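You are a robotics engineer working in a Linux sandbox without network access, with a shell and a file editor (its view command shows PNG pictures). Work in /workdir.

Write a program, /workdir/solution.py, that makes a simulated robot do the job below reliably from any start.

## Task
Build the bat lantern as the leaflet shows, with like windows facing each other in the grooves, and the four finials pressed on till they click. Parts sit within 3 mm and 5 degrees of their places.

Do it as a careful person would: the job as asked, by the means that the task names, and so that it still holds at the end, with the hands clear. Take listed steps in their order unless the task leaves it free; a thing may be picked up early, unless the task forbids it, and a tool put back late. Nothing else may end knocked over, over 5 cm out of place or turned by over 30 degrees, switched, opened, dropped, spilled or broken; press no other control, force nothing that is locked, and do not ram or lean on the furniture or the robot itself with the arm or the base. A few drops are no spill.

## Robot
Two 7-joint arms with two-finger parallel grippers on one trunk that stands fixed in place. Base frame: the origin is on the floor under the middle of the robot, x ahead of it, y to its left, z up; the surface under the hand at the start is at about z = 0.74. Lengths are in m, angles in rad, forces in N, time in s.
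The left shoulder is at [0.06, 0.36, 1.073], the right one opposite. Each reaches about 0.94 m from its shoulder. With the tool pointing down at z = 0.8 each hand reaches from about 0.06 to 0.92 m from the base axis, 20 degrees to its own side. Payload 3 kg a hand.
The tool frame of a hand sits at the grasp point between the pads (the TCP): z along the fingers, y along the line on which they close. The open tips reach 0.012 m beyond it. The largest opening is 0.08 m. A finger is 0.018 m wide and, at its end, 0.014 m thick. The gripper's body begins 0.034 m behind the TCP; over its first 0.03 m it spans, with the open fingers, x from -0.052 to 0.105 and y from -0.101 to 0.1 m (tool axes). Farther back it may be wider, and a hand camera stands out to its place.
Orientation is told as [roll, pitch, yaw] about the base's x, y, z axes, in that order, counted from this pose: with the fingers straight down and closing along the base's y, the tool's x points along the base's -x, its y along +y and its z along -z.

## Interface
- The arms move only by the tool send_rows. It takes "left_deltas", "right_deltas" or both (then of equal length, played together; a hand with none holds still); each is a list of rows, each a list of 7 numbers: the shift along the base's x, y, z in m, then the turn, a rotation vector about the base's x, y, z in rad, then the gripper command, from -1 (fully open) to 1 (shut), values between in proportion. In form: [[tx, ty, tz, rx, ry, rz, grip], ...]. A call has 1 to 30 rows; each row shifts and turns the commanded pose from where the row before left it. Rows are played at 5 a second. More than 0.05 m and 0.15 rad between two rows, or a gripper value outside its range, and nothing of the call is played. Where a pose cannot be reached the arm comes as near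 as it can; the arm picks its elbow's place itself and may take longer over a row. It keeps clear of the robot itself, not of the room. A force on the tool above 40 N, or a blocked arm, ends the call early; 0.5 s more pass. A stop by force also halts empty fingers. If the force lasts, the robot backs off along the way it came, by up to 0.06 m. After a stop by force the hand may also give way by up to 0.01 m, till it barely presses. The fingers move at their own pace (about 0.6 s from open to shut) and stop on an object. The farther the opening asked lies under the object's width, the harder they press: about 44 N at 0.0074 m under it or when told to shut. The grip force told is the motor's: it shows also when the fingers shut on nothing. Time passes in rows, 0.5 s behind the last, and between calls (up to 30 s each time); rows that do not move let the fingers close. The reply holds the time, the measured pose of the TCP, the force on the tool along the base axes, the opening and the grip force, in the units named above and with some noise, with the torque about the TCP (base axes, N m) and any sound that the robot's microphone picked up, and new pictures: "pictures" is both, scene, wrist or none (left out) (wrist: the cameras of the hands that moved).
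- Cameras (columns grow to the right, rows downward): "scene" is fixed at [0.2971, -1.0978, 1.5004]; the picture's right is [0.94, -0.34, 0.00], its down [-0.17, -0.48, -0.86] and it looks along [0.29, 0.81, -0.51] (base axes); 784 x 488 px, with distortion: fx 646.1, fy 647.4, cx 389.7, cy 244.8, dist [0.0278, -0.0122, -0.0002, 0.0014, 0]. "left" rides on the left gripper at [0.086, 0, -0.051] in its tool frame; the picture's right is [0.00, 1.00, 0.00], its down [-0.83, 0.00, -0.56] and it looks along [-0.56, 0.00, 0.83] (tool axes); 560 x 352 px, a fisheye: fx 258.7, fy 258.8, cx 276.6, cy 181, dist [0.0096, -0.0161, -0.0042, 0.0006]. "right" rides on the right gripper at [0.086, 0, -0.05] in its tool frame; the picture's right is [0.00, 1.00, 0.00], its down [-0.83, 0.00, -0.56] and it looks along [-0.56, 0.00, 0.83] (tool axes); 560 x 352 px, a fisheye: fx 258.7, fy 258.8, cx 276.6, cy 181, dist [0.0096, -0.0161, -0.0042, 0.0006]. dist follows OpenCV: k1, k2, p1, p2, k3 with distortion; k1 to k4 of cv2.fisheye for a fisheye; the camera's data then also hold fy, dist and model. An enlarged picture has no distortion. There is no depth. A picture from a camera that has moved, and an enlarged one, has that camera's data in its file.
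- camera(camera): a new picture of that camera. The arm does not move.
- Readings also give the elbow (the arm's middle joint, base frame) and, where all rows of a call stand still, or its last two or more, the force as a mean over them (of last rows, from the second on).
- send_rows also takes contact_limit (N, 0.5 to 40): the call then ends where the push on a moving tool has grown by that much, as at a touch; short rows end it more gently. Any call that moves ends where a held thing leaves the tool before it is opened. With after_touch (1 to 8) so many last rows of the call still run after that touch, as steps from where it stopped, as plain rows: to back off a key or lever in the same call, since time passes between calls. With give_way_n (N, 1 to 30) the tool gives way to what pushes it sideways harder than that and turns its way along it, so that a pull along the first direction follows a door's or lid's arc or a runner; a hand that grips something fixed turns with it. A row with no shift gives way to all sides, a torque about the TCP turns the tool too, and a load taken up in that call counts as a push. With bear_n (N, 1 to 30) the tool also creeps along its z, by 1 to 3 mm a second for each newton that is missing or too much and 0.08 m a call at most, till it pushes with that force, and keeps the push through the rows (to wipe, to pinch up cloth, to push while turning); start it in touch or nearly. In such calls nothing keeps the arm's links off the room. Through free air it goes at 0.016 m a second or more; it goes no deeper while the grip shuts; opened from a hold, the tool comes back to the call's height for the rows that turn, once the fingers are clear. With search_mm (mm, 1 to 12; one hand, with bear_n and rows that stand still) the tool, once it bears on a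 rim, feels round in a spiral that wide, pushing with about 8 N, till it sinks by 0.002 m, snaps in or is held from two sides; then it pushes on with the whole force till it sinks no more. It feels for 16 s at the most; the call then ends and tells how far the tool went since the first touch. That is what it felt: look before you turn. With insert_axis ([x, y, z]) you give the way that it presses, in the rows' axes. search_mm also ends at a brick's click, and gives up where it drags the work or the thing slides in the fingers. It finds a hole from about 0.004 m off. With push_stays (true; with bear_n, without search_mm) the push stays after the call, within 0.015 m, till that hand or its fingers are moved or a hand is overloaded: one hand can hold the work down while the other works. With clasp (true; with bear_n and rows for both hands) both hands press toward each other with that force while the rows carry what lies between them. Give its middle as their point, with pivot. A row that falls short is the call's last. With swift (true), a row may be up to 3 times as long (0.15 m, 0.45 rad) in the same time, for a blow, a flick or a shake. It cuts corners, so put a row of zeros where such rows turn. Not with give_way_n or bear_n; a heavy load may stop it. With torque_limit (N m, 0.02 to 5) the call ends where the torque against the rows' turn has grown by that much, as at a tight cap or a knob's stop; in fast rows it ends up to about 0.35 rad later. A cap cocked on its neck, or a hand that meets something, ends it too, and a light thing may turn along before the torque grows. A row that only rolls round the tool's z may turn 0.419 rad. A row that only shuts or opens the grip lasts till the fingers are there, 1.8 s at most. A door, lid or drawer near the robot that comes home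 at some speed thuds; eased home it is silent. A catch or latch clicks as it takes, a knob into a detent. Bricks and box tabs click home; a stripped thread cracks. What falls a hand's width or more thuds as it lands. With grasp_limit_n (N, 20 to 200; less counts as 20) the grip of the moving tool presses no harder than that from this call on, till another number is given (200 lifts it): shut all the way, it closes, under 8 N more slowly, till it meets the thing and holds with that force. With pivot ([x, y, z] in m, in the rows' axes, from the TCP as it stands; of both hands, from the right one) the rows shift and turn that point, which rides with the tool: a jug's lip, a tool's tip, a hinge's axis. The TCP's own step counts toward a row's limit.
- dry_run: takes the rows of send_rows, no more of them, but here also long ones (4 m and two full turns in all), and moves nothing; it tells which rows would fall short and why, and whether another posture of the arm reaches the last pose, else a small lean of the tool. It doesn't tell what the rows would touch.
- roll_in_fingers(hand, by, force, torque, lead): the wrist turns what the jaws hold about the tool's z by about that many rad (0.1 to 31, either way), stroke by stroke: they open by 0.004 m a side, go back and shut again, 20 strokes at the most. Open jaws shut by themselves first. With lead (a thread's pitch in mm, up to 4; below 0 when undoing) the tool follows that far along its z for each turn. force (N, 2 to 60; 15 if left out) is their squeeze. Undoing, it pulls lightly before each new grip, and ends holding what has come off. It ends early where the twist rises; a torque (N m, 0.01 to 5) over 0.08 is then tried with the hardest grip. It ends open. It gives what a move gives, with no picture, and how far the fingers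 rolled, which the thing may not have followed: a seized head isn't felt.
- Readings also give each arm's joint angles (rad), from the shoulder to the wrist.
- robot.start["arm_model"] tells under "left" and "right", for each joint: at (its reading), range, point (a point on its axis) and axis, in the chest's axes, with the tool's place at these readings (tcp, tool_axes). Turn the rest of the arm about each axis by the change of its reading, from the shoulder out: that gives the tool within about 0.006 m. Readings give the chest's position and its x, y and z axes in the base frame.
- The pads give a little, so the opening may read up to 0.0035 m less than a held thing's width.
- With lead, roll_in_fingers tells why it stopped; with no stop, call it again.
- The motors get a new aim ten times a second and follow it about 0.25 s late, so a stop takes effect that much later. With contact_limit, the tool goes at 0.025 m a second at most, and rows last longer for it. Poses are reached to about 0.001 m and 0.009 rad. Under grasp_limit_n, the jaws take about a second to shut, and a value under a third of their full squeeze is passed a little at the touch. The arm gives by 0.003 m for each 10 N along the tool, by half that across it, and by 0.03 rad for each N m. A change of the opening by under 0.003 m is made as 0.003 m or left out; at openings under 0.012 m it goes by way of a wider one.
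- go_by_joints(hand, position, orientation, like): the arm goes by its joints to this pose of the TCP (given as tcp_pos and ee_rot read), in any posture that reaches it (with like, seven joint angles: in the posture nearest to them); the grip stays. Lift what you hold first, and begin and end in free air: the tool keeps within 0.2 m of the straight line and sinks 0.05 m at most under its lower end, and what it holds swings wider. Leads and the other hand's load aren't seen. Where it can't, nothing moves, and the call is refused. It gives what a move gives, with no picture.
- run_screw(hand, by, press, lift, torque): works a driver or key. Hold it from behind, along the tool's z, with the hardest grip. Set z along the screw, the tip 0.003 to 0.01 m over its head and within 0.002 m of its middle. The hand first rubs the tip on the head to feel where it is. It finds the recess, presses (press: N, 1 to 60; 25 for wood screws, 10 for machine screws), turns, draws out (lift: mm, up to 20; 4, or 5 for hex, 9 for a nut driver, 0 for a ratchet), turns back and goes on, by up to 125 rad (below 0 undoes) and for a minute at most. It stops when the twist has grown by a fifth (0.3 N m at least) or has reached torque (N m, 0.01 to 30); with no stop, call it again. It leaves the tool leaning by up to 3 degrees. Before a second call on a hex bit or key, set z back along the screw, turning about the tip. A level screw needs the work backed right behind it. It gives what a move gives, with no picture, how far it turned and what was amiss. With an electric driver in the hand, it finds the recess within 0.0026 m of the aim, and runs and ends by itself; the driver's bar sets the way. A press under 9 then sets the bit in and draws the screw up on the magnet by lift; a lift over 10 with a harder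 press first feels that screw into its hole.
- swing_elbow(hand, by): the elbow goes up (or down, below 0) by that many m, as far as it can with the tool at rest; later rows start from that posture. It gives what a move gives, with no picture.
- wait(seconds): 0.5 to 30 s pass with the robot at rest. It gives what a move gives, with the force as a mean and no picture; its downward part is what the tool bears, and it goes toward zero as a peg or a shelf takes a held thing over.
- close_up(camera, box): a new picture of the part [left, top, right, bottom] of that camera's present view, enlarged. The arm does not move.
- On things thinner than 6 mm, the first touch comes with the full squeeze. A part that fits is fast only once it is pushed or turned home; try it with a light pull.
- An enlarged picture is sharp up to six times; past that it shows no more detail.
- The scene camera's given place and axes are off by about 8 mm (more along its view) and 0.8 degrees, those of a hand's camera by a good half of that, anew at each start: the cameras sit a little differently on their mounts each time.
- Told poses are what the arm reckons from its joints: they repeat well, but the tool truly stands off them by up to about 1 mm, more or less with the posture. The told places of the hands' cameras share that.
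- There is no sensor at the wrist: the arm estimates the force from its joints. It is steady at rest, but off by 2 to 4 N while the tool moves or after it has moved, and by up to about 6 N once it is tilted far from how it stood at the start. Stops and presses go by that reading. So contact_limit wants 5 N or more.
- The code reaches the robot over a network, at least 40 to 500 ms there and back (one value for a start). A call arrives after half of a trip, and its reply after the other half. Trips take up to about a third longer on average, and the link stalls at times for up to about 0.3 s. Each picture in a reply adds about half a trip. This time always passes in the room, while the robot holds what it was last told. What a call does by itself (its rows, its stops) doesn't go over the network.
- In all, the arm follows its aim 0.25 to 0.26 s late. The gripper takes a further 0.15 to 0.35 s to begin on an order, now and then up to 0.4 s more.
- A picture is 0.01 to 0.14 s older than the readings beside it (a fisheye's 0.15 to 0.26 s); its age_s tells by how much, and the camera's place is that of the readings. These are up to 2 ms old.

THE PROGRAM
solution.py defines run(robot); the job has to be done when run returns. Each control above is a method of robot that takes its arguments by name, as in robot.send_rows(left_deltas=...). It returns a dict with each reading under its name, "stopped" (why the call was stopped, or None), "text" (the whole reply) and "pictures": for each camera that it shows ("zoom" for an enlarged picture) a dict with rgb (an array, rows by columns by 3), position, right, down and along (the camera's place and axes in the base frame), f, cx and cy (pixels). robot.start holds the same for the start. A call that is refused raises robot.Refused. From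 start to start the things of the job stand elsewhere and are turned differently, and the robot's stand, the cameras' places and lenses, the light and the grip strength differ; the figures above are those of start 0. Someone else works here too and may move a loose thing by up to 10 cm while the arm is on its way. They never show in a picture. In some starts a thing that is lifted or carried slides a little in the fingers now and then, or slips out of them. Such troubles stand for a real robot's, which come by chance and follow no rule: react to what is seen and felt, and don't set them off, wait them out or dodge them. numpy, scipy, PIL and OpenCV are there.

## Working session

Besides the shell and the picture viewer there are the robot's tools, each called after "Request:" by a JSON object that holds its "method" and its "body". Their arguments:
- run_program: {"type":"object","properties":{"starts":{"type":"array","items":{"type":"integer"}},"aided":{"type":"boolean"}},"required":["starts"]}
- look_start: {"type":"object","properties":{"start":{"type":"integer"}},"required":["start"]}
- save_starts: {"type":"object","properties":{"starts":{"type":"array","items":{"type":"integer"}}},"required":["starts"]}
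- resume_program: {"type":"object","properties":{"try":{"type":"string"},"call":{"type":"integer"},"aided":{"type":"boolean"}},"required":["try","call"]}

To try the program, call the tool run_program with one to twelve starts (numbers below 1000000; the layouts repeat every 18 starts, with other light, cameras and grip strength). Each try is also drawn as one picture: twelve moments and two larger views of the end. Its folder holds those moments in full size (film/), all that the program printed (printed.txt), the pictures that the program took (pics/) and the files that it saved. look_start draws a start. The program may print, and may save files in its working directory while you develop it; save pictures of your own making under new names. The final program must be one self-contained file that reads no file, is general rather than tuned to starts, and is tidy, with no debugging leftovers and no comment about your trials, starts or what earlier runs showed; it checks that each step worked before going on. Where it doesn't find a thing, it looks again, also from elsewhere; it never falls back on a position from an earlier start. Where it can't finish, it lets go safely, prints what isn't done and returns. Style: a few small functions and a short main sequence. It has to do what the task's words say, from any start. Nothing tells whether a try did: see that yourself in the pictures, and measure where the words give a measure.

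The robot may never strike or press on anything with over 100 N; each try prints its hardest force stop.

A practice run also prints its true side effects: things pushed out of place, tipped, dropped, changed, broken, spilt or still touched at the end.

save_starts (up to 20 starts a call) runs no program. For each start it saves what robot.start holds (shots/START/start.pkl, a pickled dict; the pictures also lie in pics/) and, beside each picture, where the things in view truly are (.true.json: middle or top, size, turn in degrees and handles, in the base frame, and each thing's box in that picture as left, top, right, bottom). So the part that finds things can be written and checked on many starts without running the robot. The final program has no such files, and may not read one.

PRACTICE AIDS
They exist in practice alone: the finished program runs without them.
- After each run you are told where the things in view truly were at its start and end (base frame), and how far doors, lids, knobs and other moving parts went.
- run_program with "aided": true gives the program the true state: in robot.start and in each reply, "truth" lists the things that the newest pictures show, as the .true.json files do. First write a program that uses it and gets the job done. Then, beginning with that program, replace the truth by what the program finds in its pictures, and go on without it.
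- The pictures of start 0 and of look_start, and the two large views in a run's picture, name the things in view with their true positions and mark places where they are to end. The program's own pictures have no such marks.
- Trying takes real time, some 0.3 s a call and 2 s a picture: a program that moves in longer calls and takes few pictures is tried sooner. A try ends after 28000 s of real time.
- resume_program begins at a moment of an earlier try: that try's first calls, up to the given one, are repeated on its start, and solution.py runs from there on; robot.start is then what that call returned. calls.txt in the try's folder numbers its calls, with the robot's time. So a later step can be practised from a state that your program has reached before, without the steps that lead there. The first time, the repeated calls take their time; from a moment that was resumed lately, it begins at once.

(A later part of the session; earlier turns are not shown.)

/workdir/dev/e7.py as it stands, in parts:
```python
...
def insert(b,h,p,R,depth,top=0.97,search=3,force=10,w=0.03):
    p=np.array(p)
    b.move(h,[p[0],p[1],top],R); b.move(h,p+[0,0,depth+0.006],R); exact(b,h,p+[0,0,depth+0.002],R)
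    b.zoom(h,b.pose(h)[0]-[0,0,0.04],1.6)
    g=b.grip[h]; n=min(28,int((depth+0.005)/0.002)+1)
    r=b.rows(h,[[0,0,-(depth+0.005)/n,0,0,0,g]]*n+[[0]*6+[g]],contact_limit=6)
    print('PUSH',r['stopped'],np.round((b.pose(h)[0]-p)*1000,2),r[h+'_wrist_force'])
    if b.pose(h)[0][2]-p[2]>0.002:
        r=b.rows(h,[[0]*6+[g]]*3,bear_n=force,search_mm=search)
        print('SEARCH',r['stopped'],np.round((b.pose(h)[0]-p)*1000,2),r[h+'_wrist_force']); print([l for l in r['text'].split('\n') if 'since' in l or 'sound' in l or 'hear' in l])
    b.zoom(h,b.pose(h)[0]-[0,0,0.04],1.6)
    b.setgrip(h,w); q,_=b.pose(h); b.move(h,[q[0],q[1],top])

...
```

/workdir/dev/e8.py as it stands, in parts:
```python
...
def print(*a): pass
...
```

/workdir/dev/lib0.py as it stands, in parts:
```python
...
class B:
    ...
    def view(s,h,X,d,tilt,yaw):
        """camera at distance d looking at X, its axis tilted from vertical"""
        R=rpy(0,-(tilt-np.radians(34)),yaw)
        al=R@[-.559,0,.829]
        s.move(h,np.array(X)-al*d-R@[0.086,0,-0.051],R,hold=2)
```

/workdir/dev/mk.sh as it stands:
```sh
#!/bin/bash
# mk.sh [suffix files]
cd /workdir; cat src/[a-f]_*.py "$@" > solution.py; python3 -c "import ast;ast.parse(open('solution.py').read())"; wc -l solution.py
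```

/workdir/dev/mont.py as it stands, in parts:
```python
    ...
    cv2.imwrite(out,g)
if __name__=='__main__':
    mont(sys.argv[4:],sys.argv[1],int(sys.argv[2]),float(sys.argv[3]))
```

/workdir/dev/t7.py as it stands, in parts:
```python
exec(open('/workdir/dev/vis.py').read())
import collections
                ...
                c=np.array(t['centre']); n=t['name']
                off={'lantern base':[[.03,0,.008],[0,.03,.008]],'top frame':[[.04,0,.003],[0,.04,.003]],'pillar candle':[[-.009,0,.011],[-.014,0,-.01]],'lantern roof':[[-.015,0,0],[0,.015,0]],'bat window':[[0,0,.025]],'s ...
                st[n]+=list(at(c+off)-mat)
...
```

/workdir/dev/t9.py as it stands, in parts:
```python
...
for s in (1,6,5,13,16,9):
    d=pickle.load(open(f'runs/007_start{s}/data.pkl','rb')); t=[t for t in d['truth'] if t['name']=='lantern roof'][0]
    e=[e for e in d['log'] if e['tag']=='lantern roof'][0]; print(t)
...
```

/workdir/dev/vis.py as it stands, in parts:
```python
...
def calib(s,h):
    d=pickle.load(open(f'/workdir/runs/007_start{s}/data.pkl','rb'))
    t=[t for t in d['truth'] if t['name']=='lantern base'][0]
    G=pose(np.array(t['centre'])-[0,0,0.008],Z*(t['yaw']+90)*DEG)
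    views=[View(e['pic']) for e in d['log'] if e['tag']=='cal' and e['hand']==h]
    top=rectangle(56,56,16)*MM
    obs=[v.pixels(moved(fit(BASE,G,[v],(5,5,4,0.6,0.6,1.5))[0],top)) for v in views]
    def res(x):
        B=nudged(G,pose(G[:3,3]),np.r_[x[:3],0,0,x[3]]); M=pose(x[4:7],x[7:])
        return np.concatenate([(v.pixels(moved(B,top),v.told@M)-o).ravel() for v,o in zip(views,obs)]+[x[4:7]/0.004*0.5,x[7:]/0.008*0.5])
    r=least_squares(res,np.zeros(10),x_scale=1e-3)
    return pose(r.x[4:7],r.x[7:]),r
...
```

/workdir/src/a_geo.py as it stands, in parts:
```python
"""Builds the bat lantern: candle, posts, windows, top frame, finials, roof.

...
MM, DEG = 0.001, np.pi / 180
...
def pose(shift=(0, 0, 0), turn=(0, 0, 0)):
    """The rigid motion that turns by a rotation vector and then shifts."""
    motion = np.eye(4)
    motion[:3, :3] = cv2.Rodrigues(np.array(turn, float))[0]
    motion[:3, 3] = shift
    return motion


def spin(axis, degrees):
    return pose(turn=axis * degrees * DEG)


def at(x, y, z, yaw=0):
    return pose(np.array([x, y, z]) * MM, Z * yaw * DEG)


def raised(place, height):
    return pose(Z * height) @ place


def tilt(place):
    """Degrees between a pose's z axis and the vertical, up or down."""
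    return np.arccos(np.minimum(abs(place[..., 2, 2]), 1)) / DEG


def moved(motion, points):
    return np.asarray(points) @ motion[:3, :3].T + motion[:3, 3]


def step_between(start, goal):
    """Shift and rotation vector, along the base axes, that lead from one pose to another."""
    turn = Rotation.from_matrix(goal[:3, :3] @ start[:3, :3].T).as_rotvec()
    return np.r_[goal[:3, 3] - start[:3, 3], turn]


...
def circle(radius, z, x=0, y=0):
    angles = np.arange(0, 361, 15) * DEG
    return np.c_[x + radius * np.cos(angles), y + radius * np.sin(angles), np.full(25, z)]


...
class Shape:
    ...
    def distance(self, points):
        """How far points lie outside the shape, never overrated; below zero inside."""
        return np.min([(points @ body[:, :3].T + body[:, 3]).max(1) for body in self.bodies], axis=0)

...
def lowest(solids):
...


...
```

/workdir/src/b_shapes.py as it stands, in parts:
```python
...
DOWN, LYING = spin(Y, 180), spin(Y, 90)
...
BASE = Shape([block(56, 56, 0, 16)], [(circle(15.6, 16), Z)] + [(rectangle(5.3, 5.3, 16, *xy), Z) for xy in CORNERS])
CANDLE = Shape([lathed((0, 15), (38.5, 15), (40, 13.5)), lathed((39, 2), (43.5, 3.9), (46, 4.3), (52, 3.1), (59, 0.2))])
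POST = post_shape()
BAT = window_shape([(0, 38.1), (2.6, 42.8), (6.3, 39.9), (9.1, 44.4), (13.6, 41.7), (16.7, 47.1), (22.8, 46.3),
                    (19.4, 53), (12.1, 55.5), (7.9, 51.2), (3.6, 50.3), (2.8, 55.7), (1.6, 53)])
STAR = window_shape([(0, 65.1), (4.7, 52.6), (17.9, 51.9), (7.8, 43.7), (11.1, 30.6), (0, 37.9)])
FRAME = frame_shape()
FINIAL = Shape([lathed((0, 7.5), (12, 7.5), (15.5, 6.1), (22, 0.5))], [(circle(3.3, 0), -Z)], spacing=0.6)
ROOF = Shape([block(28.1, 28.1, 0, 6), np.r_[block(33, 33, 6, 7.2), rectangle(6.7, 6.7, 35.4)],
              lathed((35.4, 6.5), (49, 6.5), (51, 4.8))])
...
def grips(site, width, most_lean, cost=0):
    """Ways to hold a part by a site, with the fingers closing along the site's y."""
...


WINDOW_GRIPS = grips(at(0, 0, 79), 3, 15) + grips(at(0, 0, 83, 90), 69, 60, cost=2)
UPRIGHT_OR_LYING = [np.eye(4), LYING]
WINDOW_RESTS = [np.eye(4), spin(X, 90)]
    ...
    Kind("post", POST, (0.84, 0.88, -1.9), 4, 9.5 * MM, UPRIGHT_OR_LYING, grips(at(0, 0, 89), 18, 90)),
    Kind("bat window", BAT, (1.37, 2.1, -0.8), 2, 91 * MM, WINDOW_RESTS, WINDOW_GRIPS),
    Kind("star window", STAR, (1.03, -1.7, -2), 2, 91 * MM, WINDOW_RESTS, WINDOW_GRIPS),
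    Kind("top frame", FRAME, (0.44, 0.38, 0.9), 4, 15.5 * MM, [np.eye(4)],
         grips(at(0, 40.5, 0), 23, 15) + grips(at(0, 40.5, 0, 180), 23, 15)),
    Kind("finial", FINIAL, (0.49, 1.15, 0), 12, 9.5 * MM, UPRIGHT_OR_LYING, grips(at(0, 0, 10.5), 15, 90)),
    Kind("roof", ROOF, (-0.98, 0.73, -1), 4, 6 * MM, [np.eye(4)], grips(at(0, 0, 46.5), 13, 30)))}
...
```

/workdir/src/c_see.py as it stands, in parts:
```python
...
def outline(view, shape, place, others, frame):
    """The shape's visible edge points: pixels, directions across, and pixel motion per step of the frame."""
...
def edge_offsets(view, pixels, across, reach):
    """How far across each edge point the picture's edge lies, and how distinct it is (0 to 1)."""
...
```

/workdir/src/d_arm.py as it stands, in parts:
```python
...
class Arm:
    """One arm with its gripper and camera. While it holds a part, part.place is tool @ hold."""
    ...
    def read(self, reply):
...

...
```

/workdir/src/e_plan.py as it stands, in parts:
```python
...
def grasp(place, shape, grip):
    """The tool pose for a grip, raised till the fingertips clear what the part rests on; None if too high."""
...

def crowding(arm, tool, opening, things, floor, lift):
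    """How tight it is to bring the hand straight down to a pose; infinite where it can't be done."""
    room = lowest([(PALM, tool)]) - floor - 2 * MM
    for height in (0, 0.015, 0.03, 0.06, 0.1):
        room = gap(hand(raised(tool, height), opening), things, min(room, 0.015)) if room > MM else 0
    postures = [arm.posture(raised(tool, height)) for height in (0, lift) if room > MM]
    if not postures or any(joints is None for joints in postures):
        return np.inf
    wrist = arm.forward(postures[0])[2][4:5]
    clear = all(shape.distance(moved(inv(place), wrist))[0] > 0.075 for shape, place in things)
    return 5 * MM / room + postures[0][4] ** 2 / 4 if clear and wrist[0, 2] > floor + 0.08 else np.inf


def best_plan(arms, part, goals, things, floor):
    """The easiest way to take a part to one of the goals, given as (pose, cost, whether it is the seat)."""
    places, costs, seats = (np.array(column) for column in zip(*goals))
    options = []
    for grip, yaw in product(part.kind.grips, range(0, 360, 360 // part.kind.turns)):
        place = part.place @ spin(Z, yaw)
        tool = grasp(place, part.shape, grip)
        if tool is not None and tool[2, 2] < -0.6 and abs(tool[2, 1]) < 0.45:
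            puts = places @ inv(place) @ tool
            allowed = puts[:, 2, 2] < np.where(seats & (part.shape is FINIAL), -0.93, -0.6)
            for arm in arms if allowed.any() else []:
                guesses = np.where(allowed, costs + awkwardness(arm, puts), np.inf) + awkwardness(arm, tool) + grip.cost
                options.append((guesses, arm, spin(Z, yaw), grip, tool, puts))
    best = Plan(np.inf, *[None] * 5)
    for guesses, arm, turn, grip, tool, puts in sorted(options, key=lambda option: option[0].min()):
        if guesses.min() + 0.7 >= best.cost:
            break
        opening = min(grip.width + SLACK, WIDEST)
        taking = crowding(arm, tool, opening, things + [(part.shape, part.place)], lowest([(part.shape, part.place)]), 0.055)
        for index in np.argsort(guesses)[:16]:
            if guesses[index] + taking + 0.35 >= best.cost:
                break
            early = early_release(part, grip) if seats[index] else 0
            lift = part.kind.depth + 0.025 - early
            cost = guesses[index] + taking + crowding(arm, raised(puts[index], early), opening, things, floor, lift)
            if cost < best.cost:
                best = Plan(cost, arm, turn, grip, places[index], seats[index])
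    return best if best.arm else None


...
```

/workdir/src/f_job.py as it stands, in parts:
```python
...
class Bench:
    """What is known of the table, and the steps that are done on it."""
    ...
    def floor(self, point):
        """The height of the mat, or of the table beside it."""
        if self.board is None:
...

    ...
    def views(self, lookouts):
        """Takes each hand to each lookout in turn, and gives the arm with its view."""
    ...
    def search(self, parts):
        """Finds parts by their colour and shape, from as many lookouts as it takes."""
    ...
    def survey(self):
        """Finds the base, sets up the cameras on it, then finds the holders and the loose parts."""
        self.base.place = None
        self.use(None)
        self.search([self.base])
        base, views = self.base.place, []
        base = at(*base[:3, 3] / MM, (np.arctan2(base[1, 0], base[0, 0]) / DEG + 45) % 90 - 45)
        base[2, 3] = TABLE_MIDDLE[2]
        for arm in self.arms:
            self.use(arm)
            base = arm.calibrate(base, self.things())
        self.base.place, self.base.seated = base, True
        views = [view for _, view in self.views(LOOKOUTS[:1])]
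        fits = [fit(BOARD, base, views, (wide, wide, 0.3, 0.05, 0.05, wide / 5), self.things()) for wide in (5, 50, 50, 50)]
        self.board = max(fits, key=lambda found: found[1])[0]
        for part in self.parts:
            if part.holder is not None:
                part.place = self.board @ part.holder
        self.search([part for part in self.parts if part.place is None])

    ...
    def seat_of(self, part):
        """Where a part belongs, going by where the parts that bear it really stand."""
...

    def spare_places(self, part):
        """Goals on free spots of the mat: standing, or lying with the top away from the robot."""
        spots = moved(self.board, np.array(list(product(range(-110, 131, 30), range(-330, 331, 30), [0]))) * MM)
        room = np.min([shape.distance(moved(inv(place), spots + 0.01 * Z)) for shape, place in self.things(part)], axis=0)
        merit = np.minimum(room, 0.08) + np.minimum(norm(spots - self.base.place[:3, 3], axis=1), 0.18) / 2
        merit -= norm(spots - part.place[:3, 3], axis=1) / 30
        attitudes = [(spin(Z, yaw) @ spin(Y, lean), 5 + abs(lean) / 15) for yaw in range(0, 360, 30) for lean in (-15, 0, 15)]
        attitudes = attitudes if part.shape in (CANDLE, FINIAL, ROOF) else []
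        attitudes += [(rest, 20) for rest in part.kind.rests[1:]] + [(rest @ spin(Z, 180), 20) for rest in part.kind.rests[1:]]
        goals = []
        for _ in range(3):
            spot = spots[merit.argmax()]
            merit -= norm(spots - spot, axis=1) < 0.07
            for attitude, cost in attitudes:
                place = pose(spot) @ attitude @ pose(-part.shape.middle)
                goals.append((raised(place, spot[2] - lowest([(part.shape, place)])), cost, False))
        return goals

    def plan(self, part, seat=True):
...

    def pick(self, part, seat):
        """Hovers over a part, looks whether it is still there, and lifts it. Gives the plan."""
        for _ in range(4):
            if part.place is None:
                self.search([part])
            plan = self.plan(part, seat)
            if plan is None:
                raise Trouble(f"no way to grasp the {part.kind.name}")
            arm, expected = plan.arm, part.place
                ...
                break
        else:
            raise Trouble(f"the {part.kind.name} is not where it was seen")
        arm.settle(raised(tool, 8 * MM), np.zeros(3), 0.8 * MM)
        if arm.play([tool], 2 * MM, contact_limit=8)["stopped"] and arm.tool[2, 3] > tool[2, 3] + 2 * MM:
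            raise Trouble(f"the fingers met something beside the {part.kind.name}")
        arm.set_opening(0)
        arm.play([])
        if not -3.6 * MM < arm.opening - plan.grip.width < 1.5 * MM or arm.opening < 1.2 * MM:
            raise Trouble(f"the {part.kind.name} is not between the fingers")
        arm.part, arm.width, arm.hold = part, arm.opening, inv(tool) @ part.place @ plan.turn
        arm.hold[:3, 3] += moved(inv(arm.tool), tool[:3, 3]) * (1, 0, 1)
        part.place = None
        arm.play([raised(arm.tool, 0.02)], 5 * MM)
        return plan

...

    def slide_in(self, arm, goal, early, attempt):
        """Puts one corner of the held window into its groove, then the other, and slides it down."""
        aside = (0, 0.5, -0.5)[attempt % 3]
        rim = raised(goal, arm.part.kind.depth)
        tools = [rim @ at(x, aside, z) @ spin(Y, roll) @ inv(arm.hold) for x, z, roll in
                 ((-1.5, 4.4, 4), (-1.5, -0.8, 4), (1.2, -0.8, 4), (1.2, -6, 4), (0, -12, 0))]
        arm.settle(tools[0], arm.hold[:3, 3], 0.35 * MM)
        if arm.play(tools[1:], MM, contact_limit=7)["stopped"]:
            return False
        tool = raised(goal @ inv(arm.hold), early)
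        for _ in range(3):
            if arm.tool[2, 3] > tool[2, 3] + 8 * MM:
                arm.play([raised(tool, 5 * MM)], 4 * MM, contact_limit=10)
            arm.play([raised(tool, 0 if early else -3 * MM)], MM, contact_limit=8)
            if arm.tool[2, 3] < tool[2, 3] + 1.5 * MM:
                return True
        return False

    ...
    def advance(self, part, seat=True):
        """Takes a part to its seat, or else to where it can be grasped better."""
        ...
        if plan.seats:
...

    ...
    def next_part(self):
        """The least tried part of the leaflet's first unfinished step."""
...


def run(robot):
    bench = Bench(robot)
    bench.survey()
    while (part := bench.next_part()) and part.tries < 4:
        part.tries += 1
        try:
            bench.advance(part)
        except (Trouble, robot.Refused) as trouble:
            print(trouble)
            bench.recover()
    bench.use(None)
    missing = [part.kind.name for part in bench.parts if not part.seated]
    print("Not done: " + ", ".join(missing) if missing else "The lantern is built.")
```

```bash
cd /workdir; cat > dev/p1.py <<'E'
exec(open('/workdir/dev/vis.py').read())
class Fake: pass
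def truth_of(s):
    seen=[]
    for c in ('scene','left','right'):
        j=json.load(open(f'/workdir/shots/{s}/pics/000_{c}.true.json')); j=j if isinstance(j,list) else j.get('things',j)
        for t in j:
            if not any(norm(np.subtract(t['centre'],u['centre']))<0.003 for u in seen): seen.append(t)
    return seen
def bench_of(s,rand=None):
    r=Fake(); r.start=pickle.load(open(f'/workdir/shots/{s}/start.pkl','rb')); b=Bench(r); T=truth_of(s)
    t=[t for t in T if t['name']=='lantern base'][0]
    b.board=pose([*t['centre'][:2],0.746],Z*(t['yaw']+90)*DEG); b.base.place=b.board; b.base.seated=True
    for p in b.parts:
        if p.holder is not None: p.place=b.board@p.holder
    for n,k in (('pillar candle','candle'),('finial','finial'),('lantern roof','roof')):
        for t,p in zip([t for t in T if t['name']==n],[p for p in b.parts if p.kind.name==k]):
            R=spin(Z,t['yaw']-90 if rand is None else rand.uniform(0,360))@LYING if t['tilt']>45 else spin(Z,t['yaw'])
            P=pose([*t['centre'][:2],0])@R@pose(-p.shape.middle); p.place=raised(P,b.floor(P[:3,3])-lowest([(p.shape,P)]))
    return b
def desc(part,pl):
    tool=grasp(part.place@pl.turn,part.shape,pl.grip); put=pl.goal@inv(part.place@pl.turn)@tool
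    f=lambda t: '%d/%d'%(np.arctan2(-t[1,0],-t[0,0])/DEG,np.copysign(tilt(t),t[2,0]))
    return f"{part.kind.name[:3]}{'E' if pl.grip.width>.06 else ''}:{pl.arm.side[0]}{f(tool)}>{f(put)}{'' if pl.seats else '*'}({pl.cost:.1f})"
if __name__=='__main__':
  for s in map(int,sys.argv[1:]):
    b=bench_of(s); out=[]; t0=time.time()
    for p in b.parts:
        if p.place is None: p.seated=True; out.append('-'+p.kind.name[:3])
    while (p:=b.next_part()) and p.tries<4:
        p.tries+=1; pl=b.plan(p)
        if pl is None: out.append('NONE:'+p.kind.name+str(np.round((inv(b.board)@p.place)[:2,3]*1000))); 
        elif pl.seats: out.append(desc(p,pl)); p.place=b.seat_of(p); p.seated=True
        else:
            out.append(desc(p,pl)); g=pl.goal; rest = pose(g[:3, 3], np.cross(g[:3, 2], Z) * (tilt(g) < 30)) @ pose(-g[:3, 3]) @ g
            p.place=raised(rest,0.746-lowest([(p.shape,rest)]))
        if pl is None and p.tries>=2: p.seated=True; p.place=None
    print(s,round(time.time()-t0,1),' '.join(out))
E
python3 dev/p1.py 0 1 2 3 4 5 6 7 8 > /tmp/a.txt & python3 dev/p1.py 9 10 11 12 13 14 15 16 17 > /tmp/b.txt; wait; cat /tmp/a.txt /tmp/b.txt
```

```text
0 8.0 can:r38/0>29/0(2.0) pos:l0/0>0/0(2.4) pos:l0/0>-90/0(2.5) pos:l0/0>0/0(2.1) pos:l0/0>0/0(2.2) bat:r90/0>90/0(2.4) bat:r90/0>90/0(2.4) sta:r90/0>0/0(2.2) sta:r90/0>0/0(2.3) top:r90/0>90/0(1.9) fin:l-83/45>-90/-30*(13.4) NONE:finial[125.  87.] NONE:finial[100. 172.] fin:l-105/45>-59/-30*(13.5) fin:l-59/0>-30/0(4.5) NONE:finial[125.  87.] NONE:finial[100. 172.] fin:l-59/0>-30/0(4.2) roo:r51/0>0/0(2.5)
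1 10.2 can:r77/-15>0/-14(3.0) pos:r0/0>0/0(2.4) pos:l0/0>-90/0(2.7) pos:l0/0>0/0(2.2) pos:l0/0>0/0(2.4) bat:r90/0>90/0(2.3) bat:r90/0>90/0(2.3) sta:r90/0>0/0(2.1) sta:r90/0>0/0(2.2) top:r90/0>90/0(1.8) fin:l-51/45>-120/-30*(13.6) fin:l-139/45>-90/-30*(13.9) NONE:finial[-164.  -20.] NONE:finial[125. -36.] fin:l-89/0>-30/0(4.7) fin:l-59/0>-30/0(4.5) NONE:finial[-164.  -20.] NONE:finial[125. -36.] roo:r-5/0>0/0(2.1)
2 4.7 can:r39/0>23/0(1.9) pos:r-7/0>-6/0(2.5) pos:l-7/0>-97/0(2.7) pos:l-7/0>-6/0(2.2) pos:l-7/0>-6/0(2.4) bat:r83/0>83/0(2.2) bat:r83/0>83/0(2.2) sta:r83/0>-6/0(2.0) sta:r83/0>-6/0(2.1) top:r83/0>83/0(1.8) NONE:finial[ 27. 135.] NONE:finial[ 2. 92.] NONE:finial[100. 109.] fin:r131/0>180/0*(22.6) NONE:finial[ 27. 135.] NONE:finial[ 2. 92.] NONE:finial[100. 109.] fin:r0/45>90/-29*(13.0) fin:r29/0>23/0(3.9) roo:r24/0>-6/0(2.3)
3 10.2 can:l115/45>-149/44(10.5) pos:l0/-14>0/-14(3.2) pos:l0/0>-90/0(3.2) pos:l0/0>0/0(2.4) pos:l0/0>0/0(2.8) batE:r0/-30>0/-30(10.5) batE:r0/-30>0/-30(10.5) sta:r90/-14>0/-14(4.4) staE:r0/-14>90/-14(7.2) top:l-90/0>-90/0(2.7) NONE:finial[ 48. 208.] NONE:finial[-161.  205.] fin:l-83/45>59/-30*(15.6) fin:l-67/0>0/0*(22.6) NONE:finial[ 48. 208.] NONE:finial[-161.  205.] fin:l-59/0>-30/0(4.5) fin:l0/45>-59/-29*(13.5) fin:l-59/0>-30/0(4.4) roo:r54/-15>0/-14(4.1)
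4 5.3 can:r27/0>29/0(1.9) pos:r0/0>0/0(2.4) pos:l0/0>-90/0(2.7) pos:l0/0>0/0(2.2) pos:l0/0>0/0(2.4) bat:r90/0>90/0(2.3) bat:r90/0>90/0(2.3) sta:r90/0>0/0(2.1) sta:r90/0>0/0(2.2) top:r90/0>90/0(1.8) NONE:finial[159. 135.] NONE:finial[ 15. 383.] NONE:finial[-141.   68.] fin:l-72/0>0/0*(21.8) NONE:finial[159. 135.] NONE:finial[ 15. 383.] NONE:finial[-141.   68.] fin:l0/45>-90/-29*(12.9) fin:l-59/0>-30/0(4.1) roo:r7/0>0/0(2.2)
5 17.6 can:l-25/0>-30/0(2.0) pos:l0/0>0/0(2.5) pos:l0/0>-90/0(2.6) pos:l0/0>0/0(2.1) pos:l0/0>0/0(2.4) bat:r90/0>90/0(2.9) bat:r90/0>90/0(2.9) sta:r90/0>0/0(2.6) sta:r90/0>0/0(2.7) top:r90/0>90/0(2.2) fin:l41/-30>29/44*(16.2) fin:l151/-30>-59/44*(13.8) fin:l31/-30>-30/44*(13.4) fin:l-97/45>-90/-30*(13.2) fin:l-30/0>-30/0(4.5) fin:l-29/0>-30/0(4.2) fin:l0/0>-30/0(4.1) fin:l-59/0>-30/0(4.1) roo:r36/0>0/0(2.5)
6 12.9 can:l-109/0>-33/0(2.0) pos:l-3/0>-2/0(2.0) pos:l-3/0>-93/0(2.1) pos:l-3/0>-2/0(1.8) pos:l-3/0>-2/0(2.0) bat:r87/0>86/0(2.4) bat:r87/0>86/0(2.4) sta:r87/0>-3/0(2.2) sta:r87/0>-2/0(2.2) top:r87/0>87/0(1.9) NONE:finial[-87.  -7.] fin:l-17/-14>180/-14*(22.8) fin:l-134/45>-90/-29*(13.8) fin:l-86/45>-90/-30*(14.9) NONE:finial[-87.  -7.] fin:l0/45>-120/-29*(13.1) fin:l-59/0>-33/0(4.0) fin:l-90/0>-33/0(3.9) fin:l-30/0>-33/0(3.9) roo:r70/0>-2/0(2.2)
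7 17.3 can:r53/-14>32/-14(3.1) pos:l3/0>2/0(2.3) pos:l3/0>-87/0(2.3) pos:l3/0>2/0(2.0) pos:l3/0>2/0(2.1) bat:r93/0>93/0(2.5) bat:r93/0>93/0(2.5) sta:r93/0>3/0(2.2) sta:r93/0>3/0(2.4) top:r93/0>92/0(2.0) fin:l162/-30>-30/44*(13.6) fin:l-91/0>0/0*(22.5) fin:l-135/45>-90/-29*(13.6) fin:l-77/45>-90/-30*(13.5) fin:l-30/0>-27/0(4.3) fin:l0/0>0/0*(21.5) fin:l-59/0>-27/0(4.0) fin:l-59/0>-27/0(4.0) fin:l180/-30>-30/44*(13.5) fin:l-90/-15>-27/-14(6.3) roo:r54/0>2/0(2.3)
8 12.0 can:l-17/0>-28/0(2.2) pos:l2/0>1/0(2.1) pos:l2/0>-88/0(2.1) pos:l2/0>1/0(1.8) pos:l2/0>1/0(2.0) bat:r92/0>92/0(2.4) bat:r92/0>92/0(2.4) sta:r92/0>2/0(2.2) sta:r92/0>1/0(2.3) top:r92/0>91/0(2.0) NONE:finial[152. 254.] fin:l-93/0>0/0*(21.8) fin:l-116/45>-90/-30*(13.2) fin:l141/-30>-30/44*(13.6) NONE:finial[152. 254.] fin:l0/0>0/0*(21.5) fin:l-59/0>-28/0(4.0) fin:l-120/-15>-28/-14(6.1) fin:l180/-30>-30/44*(13.1) fin:r30/0>32/0(5.0) roo:r73/0>1/0(2.2)
9 6.6 can:l-64/0>-37/0(2.2) pos:r-7/0>-6/0(2.0) pos:r-7/0>83/0(2.3) pos:l-7/0>-6/0(2.0) pos:l-7/0>-6/0(2.2) bat:r83/0>83/0(1.8) bat:r83/0>83/0(1.8) sta:r83/0>-6/0(1.7) sta:r83/0>-6/0(1.8) top:r82/0>-6/0(1.6) fin:l-162/45>-90/-30*(15.2) NONE:finial[149. 242.] NONE:finial[ 92. -36.] NONE:finial[  9. 366.] fin:l-90/0>-36/0(4.4) NONE:finial[149. 242.] NONE:finial[ 92. -36.] NONE:finial[  9. 366.] roo:r-11/14>-6/14(3.0)
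10 1.5 can:r38/0>29/0(2.7) pos:l0/0>0/0(2.4) pos:l0/0>-90/0(2.5) pos:l0/0>0/0(2.1) pos:l0/0>0/0(2.2) bat:r90/0>90/0(2.4) bat:r90/0>90/0(2.4) sta:r90/0>0/0(2.2) sta:r90/0>0/0(2.3) top:r90/0>90/0(1.9) NONE:finial[-165.  205.] NONE:finial[  2. 120.] NONE:finial[108. 227.] NONE:finial[-89. -39.] NONE:finial[-165.  205.] NONE:finial[  2. 120.] NONE:finial[108. 227.] NONE:finial[-89. -39.] roo:r69/0>0/0(2.2)
11 11.3 can:r35/0>27/0(2.5) pos:l-3/-14>-2/-14(3.4) pos:l-3/-14>-2/-14(3.6) pos:l-3/0>-2/0(2.6) pos:l-3/0>-2/0(2.9) bat:r87/0>86/0(2.9) bat:r87/0>86/0(2.9) sta:r87/0>-3/0(2.6) sta:r87/0>-3/0(2.8) top:r87/0>87/0(2.1) NONE:finial[42. 90.] fin:l-89/0>0/0*(22.5) NONE:finial[110.  53.] fin:l27/-30>-59/44*(13.6) NONE:finial[42. 90.] fin:l0/45>-90/-29*(13.4) NONE:finial[110.  53.] fin:l-29/0>-33/0(4.3) fin:l29/-15>-33/-14(6.9) roo:r42/0>-3/0(2.6)
12 4.1 can:l-24/0>-30/0(2.0) pos:l0/0>0/0(2.4) pos:l0/0>-90/0(2.5) pos:l0/0>0/0(2.1) pos:l0/0>0/0(2.3) bat:r90/0>90/0(2.5) bat:r90/0>90/0(2.5) sta:r90/0>0/0(2.3) sta:r90/0>0/0(2.4) top:r90/0>90/0(2.0) NONE:finial[108.  48.] fin:l-132/45>-90/-30*(13.5) NONE:finial[137. 112.] NONE:finial[69. 89.] NONE:finial[108.  48.] fin:l-59/0>-30/0(4.3) NONE:finial[137. 112.] NONE:finial[69. 89.] roo:r40/0>0/0(2.3)
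13 27.5 can:r10/-14>30/-14(3.3) pos:r0/0>0/0(2.9) pos:l0/0>-90/0(3.1) pos:l0/0>0/0(2.5) pos:l0/0>0/0(2.6) bat:r90/0>90/0(2.7) bat:r90/0>90/0(2.7) sta:r90/0>0/0(2.5) sta:r90/0>0/0(2.6) top:r90/0>90/0(2.0) fin:l-38/45>-120/-30*(13.2) NONE:finial[96. 81.] fin:l-39/14>0/14*(24.1) fin:l52/-30>-90/44*(13.8) fin:l-30/0>0/0*(6.6) NONE:finial[96. 81.] fin:l0/45>-90/-29*(13.3) fin:l-29/0>-30/0(4.2) fin:l-30/0>0/0*(6.6) fin:l-59/0>-30/0(4.7) fin:l-30/0>0/0*(6.6)
14 4.0 can:l-31/0>-30/0(1.8) pos:l0/0>0/0(2.2) pos:l0/0>-90/0(2.3) pos:l0/0>0/0(1.9) pos:l0/0>0/0(2.1) bat:r90/0>90/0(2.4) bat:r90/0>90/0(2.4) sta:r90/0>0/0(2.2) sta:r90/0>0/0(2.2) top:r90/0>90/0(1.9) NONE:finial[ 81. 205.] NONE:finial[ 64. 107.] fin:l-113/45>-90/-29*(13.3) NONE:finial[  2. 115.] NONE:finial[ 81. 205.] NONE:finial[ 64. 107.] fin:l-59/0>-30/0(4.0) NONE:finial[  2. 115.] roo:r54/0>0/0(2.1)
15 18.2 can:l-97/0>-29/0(2.6) pos:l0/-14>1/-14(3.1) pos:l1/0>-89/0(2.9) pos:l1/0>1/0(2.3) pos:l1/0>1/0(2.5) bat:r91/0>91/0(2.9) bat:r91/0>91/0(2.9) sta:r91/0>1/0(2.6) sta:r91/0>1/0(2.8) top:r91/0>91/0(2.2) fin:l-33/0>0/0*(22.4) fin:l-82/45>-90/-29*(15.3) fin:l-108/45>-90/-30*(13.2) fin:l-47/45>-90/-29*(13.5) fin:l0/45>-120/-29*(13.3) fin:l-59/0>-29/0(4.7) fin:l-29/0>-29/0(4.3) fin:l-29/0>-29/0(4.2) fin:l-60/-14>-29/-14(6.9) roo:r-14/0>1/0(2.4)
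16 7.6 can:l-1/45>-90/-45(9.5) pos:r0/0>0/0(2.2) pos:r0/0>90/0(2.7) pos:r0/0>0/0(2.2) pos:l0/0>0/0(2.6) bat:r90/0>90/0(2.2) bat:r90/0>90/0(2.2) sta:r90/0>0/0(2.0) sta:r90/0>0/0(2.2) top:r90/0>90/0(1.8) NONE:finial[136.  92.] NONE:finial[ 63. 103.] fin:r-175/45>90/-30*(14.3) NONE:finial[-126.  -33.] NONE:finial[136.  92.] NONE:finial[ 63. 103.] fin:l-59/0>-30/0(4.4) NONE:finial[-126.  -33.] roo:r52/0>0/0(2.1)
17 7.4 can:l-68/-30>-61/-30(6.3) pos:l-2/0>-1/0(2.4) pos:l-2/0>-92/0(2.5) pos:l-2/0>-1/0(2.0) pos:l-2/0>-1/0(2.2) bat:r88/0>87/0(2.4) bat:r88/0>87/0(2.4) sta:r88/0>-1/0(2.2) sta:r88/0>-1/0(2.3) top:r88/0>88/0(1.9) NONE:finial[ 23. 167.] fin:l7/45>-59/-30*(14.1) fin:l-174/14>0/14*(25.8) NONE:finial[-103.   52.] NONE:finial[ 23. 167.] fin:l-59/0>-32/0(4.2) fin:l0/45>-90/-29*(12.9) NONE:finial[-103.   52.] fin:l-90/0>-32/0(4.2) roo:r51/0>-1/0(2.2)
```

```bash
cd /workdir; python3 - <<'E'
import re
def sub(f,a,b):
    s=open(f).read(); assert s.count(a)==1,(f,a,s.count(a)); open(f,'w').write(s.replace(a,b))
sub('src/b_shapes.py','''UPRIGHT_OR_LYING =''','''FINIAL_GRIPS = grips(at(0, 0, 10.5), 15, 105) + [grip for askew in range(30, 151, 30) for side in (90, -90) for grip in grips(
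    at(0, 0, 9) @ spin(X, askew) @ spin(Y, side), 23, 15, cost=3)]
UPRIGHT_OR_LYING =''')
sub('src/b_shapes.py','''UPRIGHT_OR_LYING, grips(at(0, 0, 10.5), 15, 90))''','''UPRIGHT_OR_LYING, FINIAL_GRIPS)''')
sub('src/e_plan.py','''            allowed = puts[:, 2, 2] < np.where(seats & (part.shape is FINIAL), -0.93, -0.6)
''','''            allowed = (puts[:, 2, 2] < np.where(seats & (part.shape is FINIAL), -0.93, -0.6)) & (abs(puts[:, 2, 1]) < 0.3)
''')
sub('src/e_plan.py','''opening, things, floor, lift)
            if cost''','''opening, things,
                                                      floor(places[index, :3, 3]), lift)
            if cost''')
s=open('src/f_job.py').read()
a=s.index('    def spare_places'); b=s.index('    def pick(')
s=s[:a]+'''    def spare_places(self, part, things):
        """Goals on free spots that both arms reach: standing, or lying with the top away from the robot."""
        spots = moved(self.board, np.array(list(product((-190, *range(-100, 131, 30)), range(-320, 321, 40), [0]))) * MM)
        spots[:, 2] = [self.floor(spot) for spot in spots]
        room = np.min([shape.distance(moved(inv(place), spots + 0.01 * Z)) for shape, place in things], axis=0)
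        merit = np.minimum(room, 0.07) + np.minimum(norm(spots - self.base.place[:3, 3], axis=1), 0.18)
        merit -= np.max([norm(spots - arm.pivots[0], axis=1) for arm in self.arms], axis=0) / 8
        merit -= norm(spots - part.place[:3, 3], axis=1) / 30
        attitudes = [(rest @ spin(Z, yaw), 20) for rest in part.kind.rests[1:] for yaw in (0, 180)]
        if part.shape in (CANDLE, FINIAL, ROOF):
            attitudes += [(spin(Z, yaw) @ spin(Y, lean), abs(lean) / 15 + (12 if tilt(part.place) < 30 else 5))
                          for yaw in range(0, 360, 30) for lean in (-15, 0, 15)]
        goals = []
        for _ in range(3):
            spot = spots[merit.argmax()]
            merit -= norm(spots - spot, axis=1) < 0.1
            for attitude, cost in attitudes:
                place = pose(spot) @ attitude @ pose(-part.shape.middle)
                goals.append((raised(place, spot[2] - lowest([(part.shape, place)])), cost, False))
        return goals

    def plan(self, part, seat=True, things=None):
        things = things or self.things(part)
        goals = [(self.seat_of(part) @ spin(Z, yaw), 0, True) for yaw in range(0, 360, 360 // part.kind.turns) if seat]
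        return best_plan(self.arms, part, goals + self.spare_places(part, things), things, self.floor)

    def shut_in_later(self, part):
        """Whether a finial lies where it is easier to take now than once the lantern stands."""
        if part.shape is not FINIAL or part.place is None or tilt(part.place) < 30 or part.tries > 1:
            return False
        walls = [other for other in self.parts if other.shape not in (FINIAL, ROOF)]
        later = self.plan(part, False, self.things(part, *walls) + [(w.shape, self.base.place @ w.seat) for w in walls])
        if later and later.cost < 25:
            return False
        now = self.plan(part, False)
        return now is not None and (later is None or now.cost < later.cost - 2)

'''+s[b:]
s=s.replace('''if not -3.6 * MM < arm.opening - plan.grip.width < 1.5 * MM or arm.opening < 1.2 * MM:''','''if not plan.grip.width / 2 < arm.opening < plan.grip.width + 1.5 * MM:''')
open('src/f_job.py','w').write(s)
sub('dev/p1.py','''    while (p:=b.next_part()) and p.tries<4:
        p.tries+=1; pl=b.plan(p)
''','''    while (p:=b.next_part()) and p.tries<4:
        e=[q for q in b.parts if p.shape not in (FINIAL,ROOF) and b.shut_in_later(q)]
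        p=e[0] if e else p
        p.tries+=1; pl=b.plan(p,not e)
''')
sub('dev/p1.py',"p.place=raised(rest,0.746-lowest","p.place=raised(rest,b.floor(rest[:3,3])-lowest")
sub('dev/p1.py',"elif pl.seats: out.append(desc(p,pl));","elif pl.seats: out.append(desc(p,pl) if pl.cost>5 else p.kind.name[0]);")
E
python3 dev/p1.py 0 1 2 3 4 5 6 7 8 > /tmp/a.txt & python3 dev/p1.py 9 10 11 12 13 14 15 16 17 > /tmp/b.txt; wait; cat /tmp/a.txt /tmp/b.txt
```

```text
0 40.7 fin:l153/15>-90/14*(26.7) c p p p p b b s s t fin:l-83/45>-90/-30*(13.6) fin:l-160/0>-59/0*(25.4) fin:l-105/45>0/-30*(13.2) f fin:l0/45>-90/-29*(13.0) fin:l180/-30>0/44*(13.2) f f f r
1 35.8 fin:r-149/0>0/0*(23.2) c p p p p b b s s t fin:l-51/45>-90/-30*(13.6) fin:l-139/45>-90/-30*(13.6) fin:r5/0>-29/0*(24.6) f f fin:r180/-30>90/44*(13.2) fin:l180/-30>0/44*(13.2) f f r
2 42.3 fin:l45/0>180/0*(22.9) c p p p p b b s s t fin:l-68/-14>0/-14*(22.8) fin:l-176/0>-120/0*(26.0) fin:r131/0>180/0*(23.0) fin:r180/-30>90/44*(13.1) fin:l0/45>-90/-29*(12.9) fin:r180/-30>90/44*(13.3) fin:l0/45>-90/-29*(12.9) f f f f r
3 46.5 can:l115/45>-149/44(10.5) p p p p batE:r0/-30>0/-30(10.5) batE:r0/-30>0/-30(10.5) s staE:r0/-14>90/-14(7.2) t fin:l-91/0>-59/0*(25.3) fin:l-77/0>-90/0*(26.3) fin:l-83/45>-90/-30*(15.4) fin:l-67/0>0/0*(22.3) fin:l180/-30>-90/44*(13.5) fin:l0/45>-90/-29*(13.1) f fin:l0/45>-90/-29*(13.4) fin:l30/-14>-30/-14(6.8) f f r
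4 33.3 c p p p p b b s s t NONE:finial[159. 135.] fin:l-99/0>-120/0*(25.0) fin:l-65/0>-29/0*(24.7) fin:l-72/0>0/0*(21.8) NONE:finial[159. 135.] fin:l0/45>-90/-29*(13.1) fin:r180/-30>90/44*(13.2) fin:l0/45>-90/-29*(13.0) f f f r
5 37.9 c p p p p b b s s t fin:l41/-30>0/44*(16.0) fin:l151/-30>0/44*(13.7) fin:l31/-30>59/44*(13.6) fin:l-97/45>-90/-30*(13.2) f fin:r30/0>29/0(5.1) f fin:l-29/15>-59/14(6.3) r
6 33.0 fin:l168/0>-150/0*(25.2) c p p p p b b s s t fin:l-17/0>-180/0*(22.3) fin:l-134/45>-90/-29*(13.5) fin:l-86/45>-90/-30*(14.9) fin:l180/-30>-90/44*(13.2) fin:l0/0>0/0*(21.6) f f f fin:r180/-30>90/44*(13.2) f r
7 31.5 c p p p p b b s s t fin:l162/-30>0/44*(13.5) fin:l-91/0>0/0*(22.5) fin:l-135/45>-90/-29*(13.7) fin:l-77/45>0/-30*(13.6) f fin:l180/-30>29/44*(13.2) f f f r
8 35.6 c p p p p b b s s t fin:l-178/0>-59/0*(25.3) fin:l-93/0>0/0*(21.8) fin:l-116/45>-90/-30*(13.5) fin:l-39/45>-90/-29*(13.5) fin:l180/-30>0/44*(13.1) fin:l0/45>-90/-29*(13.0) f f f f r
9 43.3 fin:r34/15>180/14*(24.0) c p p p p b b s s t fin:l-162/45>-90/-30*(15.4) fin:l-173/0>-59/0*(25.5) fin:l162/0>-120/0*(25.3) f fin:r180/-30>90/44*(13.2) fin:l180/-30>-30/44*(12.9) fin:r180/-30>90/44*(13.1) f f f r
10 38.0 fin:r164/0>-150/0*(25.2) c p p p p b b s s t fin:r6/0>-29/0*(24.9) fin:l-87/0>-29/0*(24.7) fin:l-153/0>-29/0*(25.6) fin:r180/-30>90/44*(13.2) fin:l0/45>-90/-29*(13.0) fin:l0/45>-90/-29*(13.0) fin:l180/-30>0/44*(13.2) f f f f r
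11 48.0 fin:l56/0>180/0*(23.5) c p p p p b b s s t fin:l-89/0>0/0*(22.5) NONE:finial[110.  53.] fin:r27/-30>119/44*(13.7) fin:l0/45>-90/-29*(13.0) fin:l180/-30>0/44*(13.6) NONE:finial[110.  53.] f f f r
12 47.4 fin:l-146/0>0/0*(22.6) fin:l66/0>-150/0*(26.0) c p p p p b b s s t fin:l-132/45>-90/-30*(13.5) fin:l-160/14>-30/14*(26.2) fin:l0/45>-90/-29*(13.1) f fin:l0/45>0/-29*(12.9) fin:l180/-30>0/44*(13.2) f f f r
13 43.1 fin:l149/14>-150/14*(26.8) c p p p p b b s s t fin:l-38/45>-90/-30*(13.1) fin:l-39/14>0/14*(24.1) fin:l52/-30>-59/44*(13.7) f fin:r180/-30>90/44*(13.4) fin:l0/45>-90/-29*(13.1) f f f r
14 35.9 fin:l52/-15>-180/-14*(23.0) c p p p p b b s s t fin:l-89/0>-59/0*(25.0) fin:l-89/-15>0/-14*(22.9) fin:l-113/45>-90/-29*(13.3) fin:l180/-30>0/44*(13.1) fin:r180/-30>90/44*(13.2) f fin:l0/45>-90/-29*(12.9) f f f r
15 35.5 c p p p p b b s s t fin:l-33/0>0/0*(22.4) fin:l-82/45>-90/-29*(15.2) fin:l-108/45>-90/-30*(13.2) fin:l-47/45>-90/-29*(13.0) fin:l0/45>0/-29*(15.5) fin:r29/0>31/0(5.1) f f f r
16 49.5 fin:r172/14>-150/14*(26.8) fin:r-71/45>0/-30*(13.8) fin:r-69/0>0/0*(25.0) can:l-1/45>0/-45(9.5) p p p p b b s s t fin:r4/-30>119/44*(13.9) fin:l0/45>-90/-29*(12.9) f f fin:l0/45>-90/-29*(15.7) f f r
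17 41.5 fin:l6/0>-180/0*(22.8) can:l-68/-30>-61/-30(6.3) p p p p b b s s t fin:r165/15>-90/14*(27.2) fin:l7/45>-90/-30*(13.9) fin:r-45/-14>0/-14*(23.2) fin:l180/-30>59/44*(13.4) f fin:r180/-30>90/44*(13.3) fin:l0/45>-90/-29*(14.0) f f f r
```

```bash
cd /workdir; cat > dev/logx.py <<'E'


# ======== development logging
import builtins, traceback, time, os, re, pickle
_LOG = open('log.txt', 'w'); _S = dict(n=0, truth=[], clock=0, depth=0, quiet=0)
def L(*a): builtins.print('%6.1f' % _S['clock'], *a, file=_LOG); _LOG.flush()
def print(*a): L('PRINT', *a); builtins.print(*a)
_N = {id(v): k for k, v in list(globals().items()) if isinstance(v, Shape)}
def _r(v, d=1): return np.round(np.asarray(v, float), d).tolist()
def _show(T): return '%s rpy%s' % (_r(T[:3, 3] / MM), _r(Rotation.from_matrix(T[:3, :3]).as_euler('xyz', degrees=True)))
def _d(a, b): s = step_between(a, b); return '%s %s' % (_r(s[:3] / MM, 2), _r(s[3:] / DEG, 2))
def _overlay(view, shape, place, others, text):
    im = np.ascontiguousarray(np.asarray(view.lens['rgb'])[:, :, ::-1]).copy()
    px, ac, _, _ = outline(view, shape, place, others, np.eye(4))
    if len(px):
        off, s = edge_offsets(view, px, ac, 2)
        for p, o, ss in zip(px, off, s):
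            cv2.circle(im, tuple(np.round(p * 16).astype(int).tolist()), 8, (0, 255, 0) if abs(o) < 1.2 and ss > 0.5 else (255, 0, 255), -1, cv2.LINE_AA, 4)
    _S['n'] += 1; cv2.putText(im, '%d %s' % (_S['n'], text), (4, 16), 0, 0.55, (0, 255, 255), 2)
    cv2.imwrite('f%03d.jpg' % _S['n'], im, [1, 85]); return len(px)
_TN = dict(BASE='lantern base', CANDLE='pillar candle', POST='grooved post', BAT='bat window', STAR='star window', FRAME='top frame', FINIAL='finial', ROOF='lantern roof')
def _truth(shape, place):
    c = moved(place, shape.middle); ts = [t for t in _S['truth'] if t['name'] == _TN.get(_N.get(id(shape)))]
    if not ts: return ''
    t = min(ts, key=lambda t: norm(t['centre'] - c)); return 'TRUTH d%s yaw %s tilt %s' % (_r((c - t['centre']) / MM), t['yaw'], t['tilt'])
_fit = fit
def fit(shape, guess, views, spread, others=(), frame=None):
    place, share = _fit(shape, guess, views, spread, others, frame)
    if not _S['quiet']:
        n = _overlay(views[0], shape, place, others, '%s %.2f' % (_N.get(id(shape)), share))
        L('   fit#%d' % _S['n'], _N.get(id(shape)), 'sh %.2f n%d' % (share, n), 'moved', _d(guess, place), 'at', _show(place), _truth(shape, place))
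    return place, share
_best_rest = best_rest
def best_rest(view, kind, spot, floor, things):
    _S['quiet'] += 1
    try: place, share = _best_rest(view, kind, spot, floor, things)
    finally: _S['quiet'] -= 1
    n = _overlay(view, kind.shape, place, things, 'rest %s %.2f' % (kind.name, share))
    L('   rest#%d' % _S['n'], kind.name, 'sh %.2f n%d' % (share, n), _show(place), _truth(kind.shape, place)); return place, share
class _Robot:
    def __init__(self, robot): self._r = robot; self.start = robot.start; self.Refused = robot.Refused; _S['truth'] = robot.start.get('truth', [])
    def __getattr__(self, name):
        def call(**kw):
            reply = getattr(self._r, name)(**kw)
            _S['clock'] = reply.get('clock', _S['clock']); _S['truth'] = reply.get('truth') or _S['truth']
            extra = [l for l in reply['text'].split('\n') if re.search('sound|hear|click|thud|since|slid|slip', l) and 'truth' not in l]
            if extra: L('      TEXT', [e[:200] for e in extra])
            return reply
        return call
_play = Arm.play
def _logged_play(self, waypoints, stride=0.04, rests=1, **options):
    reply = _play(self, waypoints, stride, rests, **options)
    if options or reply['stopped'] or (waypoints and norm(step_between(waypoints[-1], self.tool)[:3]) > 0.002):
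        L('      play', self.side[0], options, 'err', _d(waypoints[-1], self.tool) if waypoints else '', 'z %.1f' % (self.tool[2, 3] / MM), 'F', reply[self.side + '_wrist_force'], 'w', self.opening, (reply['stopped'] or '')[:95])
    return reply
Arm.play = _logged_play
def _wrap(cls, name, before=None, after=None):
    inner = getattr(cls, name)
    def outer(self, *a, **k):
        if before: L(name, before(self, *a, **k))
        out = inner(self, *a, **k)
        if after: L('  ->', name, after(self, out, *a, **k))
        return out
    setattr(cls, name, outer)
def _plan(part, pl):
    if pl is None: return 'NONE ' + part.kind.name
    tool = grasp(part.place @ pl.turn, part.shape, pl.grip); put = pl.goal @ inv(part.place @ pl.turn) @ tool
    f = lambda t: '%d/%d' % (np.arctan2(-t[1, 0], -t[0, 0]) / DEG, np.copysign(tilt(t), t[2, 0]))
    return f"{part.kind.name} w{pl.grip.width/MM:.0f} {pl.arm.side} {f(tool)}>{f(put)} {'seat' if pl.seats else 'aside'} cost {pl.cost:.1f} goal {_r(pl.goal[:3,3]/MM,0)}"
_wrap(Bench, 'plan', None, lambda s, o, part, *a, **k: _plan(part, o))
_wrap(Bench, 'advance', lambda s, p, *a, **k: '=========== %s #%d try %d' % (p.kind.name, s.parts.index(p), p.tries))
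_wrap(Bench, 'search', lambda s, ps: [p.kind.name for p in ps])
_wrap(Bench, 'pick', None, lambda s, o, *a: 'w %.4f' % o.arm.opening)
_wrap(Bench, 'aim', None, lambda s, o, arm, *a: 'goal ' + _show(o) + ' hold ' + _show(arm.hold))
_wrap(Bench, 'push_in', None, lambda s, o, arm, goal: '%s off %s' % (o, _d(goal, arm.tool @ arm.hold)))
_wrap(Bench, 'slide_in', None, lambda s, o, arm, goal, *a: '%s off %s' % (o, _d(goal, arm.tool @ arm.hold)))
_wrap(Arm, 'settle', None, lambda s, o, goal, tip, tol: _r((moved(s.tool, tip) - moved(goal, tip)) / MM, 2))
_wrap(Arm, 'calibrate', None, lambda s, o, *a: 'mount ' + _show(s.mount) + ' base ' + _show(o) + _truth(BASE, o))
_run = run
def run(robot):
    t0 = time.time()
    try: _run(_Robot(robot))
    except Exception: L(traceback.format_exc()); builtins.print(traceback.format_exc()[-700:])
    L('END real %.0f s cpu %.0f' % (time.time() - t0, time.process_time()))
E
python3 - <<'E'
def sub(f,a,b):
    s=open(f).read(); assert s.count(a)==1,(f,a,s.count(a)); open(f,'w').write(s.replace(a,b))
sub('/workdir/src/f_job.py','''        part.tries += 1
        try:
            bench.advance(part)
''','''        early = [other for other in bench.parts if part.shape not in (FINIAL, ROOF) and bench.shut_in_later(other)]
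        part = early[0] if early else part
        part.tries += 1
        try:
            bench.advance(part, seat=not early)
''')
E
dev/mk.sh dev/logx.py
```

```text
1030 solution.py
```

Request:
{"method": "run_program", "body": {"starts": [0], "aided": true}}

```text
start 0: the program ran to its end; ended at 570 s after 287 calls; force stops 1, the hardest at 44 N; side effects: none; picture: runs/011_start0/film.png
truly, at the start (base frame, m): lantern base middle [0.66, -0.03, 0.754], turned -90.0 degrees; pillar candle middle [0.524, 0.041, 0.775], turned -52.0 degrees; grooved post middle [0.65, 0.205, 0.804], turned -90.0 degrees; bat window middle [0.7, -0.18, 0.791], turned -90.0 degrees; grooved post middle [0.65, 0.135, 0.804], turned -90.0 degrees; bat window middle [0.77, -0.18, 0.791], turned -90.0 degrees; grooved post middle [0.725, 0.205, 0.804], turned -90.0 degrees; star window middle [0.7, -0.29, 0.791], turned -90.0 degrees; grooved post middle [0.725, 0.135, 0.804], turned -90.0 degrees; star window middle [0.77, -0.29, 0.791], turned -90.0 degrees; top frame middle [0.6, -0.18, 0.758], turned -90.0 degrees; lantern roof middle [0.735, -0.401, 0.77], turned -38.0 degrees; finial middle [0.736, 0.24, 0.753], turned 7.0 degrees; finial middle [0.78, 0.047, 0.753], turned -26.0 degrees; finial middle [0.758, 0.131, 0.753], turned -10.0 degrees; finial middle [0.614, 0.181, 0.753], turned -15.0 degrees
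truly, at the end (base frame, m): lantern base middle [0.655, -0.036, 0.754], turned -83.0 degrees; pillar candle middle [0.655, -0.036, 0.785], turned -51.0 degrees; grooved post middle [0.62, -0.081, 0.811], turned -83.0 degrees; bat window middle [0.697, -0.055, 0.819], turned -81.0 degrees; grooved post middle [0.741, -0.124, 0.755], turned 9.0 degrees; bat window middle [0.615, -0.041, 0.807], turned -83.0 degrees; grooved post middle [0.61, -0.002, 0.811], turned -83.0 degrees; star window middle [0.7, -0.29, 0.791], turned -90.0 degrees; grooved post middle [0.69, 0.009, 0.811], turned -173.0 degrees; star window middle [0.77, -0.29, 0.791], turned -90.0 degrees; top frame middle [0.6, -0.18, 0.758], turned -90.0 degrees; lantern roof middle [0.735, -0.401, 0.77], turned -38.0 degrees; finial middle [0.736, 0.24, 0.753], turned 7.0 degrees; finial middle [0.821, 0.138, 0.753], turned -20.0 degrees; finial middle [0.758, 0.131, 0.753], turned -10.0 degrees; finial middle [0.614, 0.181, 0.753], turned -15.0 degrees
no way to grasp the finial
the bat window is not home
the bat window is not home
the bat window is not home
the bat window is not where it was seen
Not done: bat window, star window, star window, top frame, finial, finial, finial, finial, roof
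```

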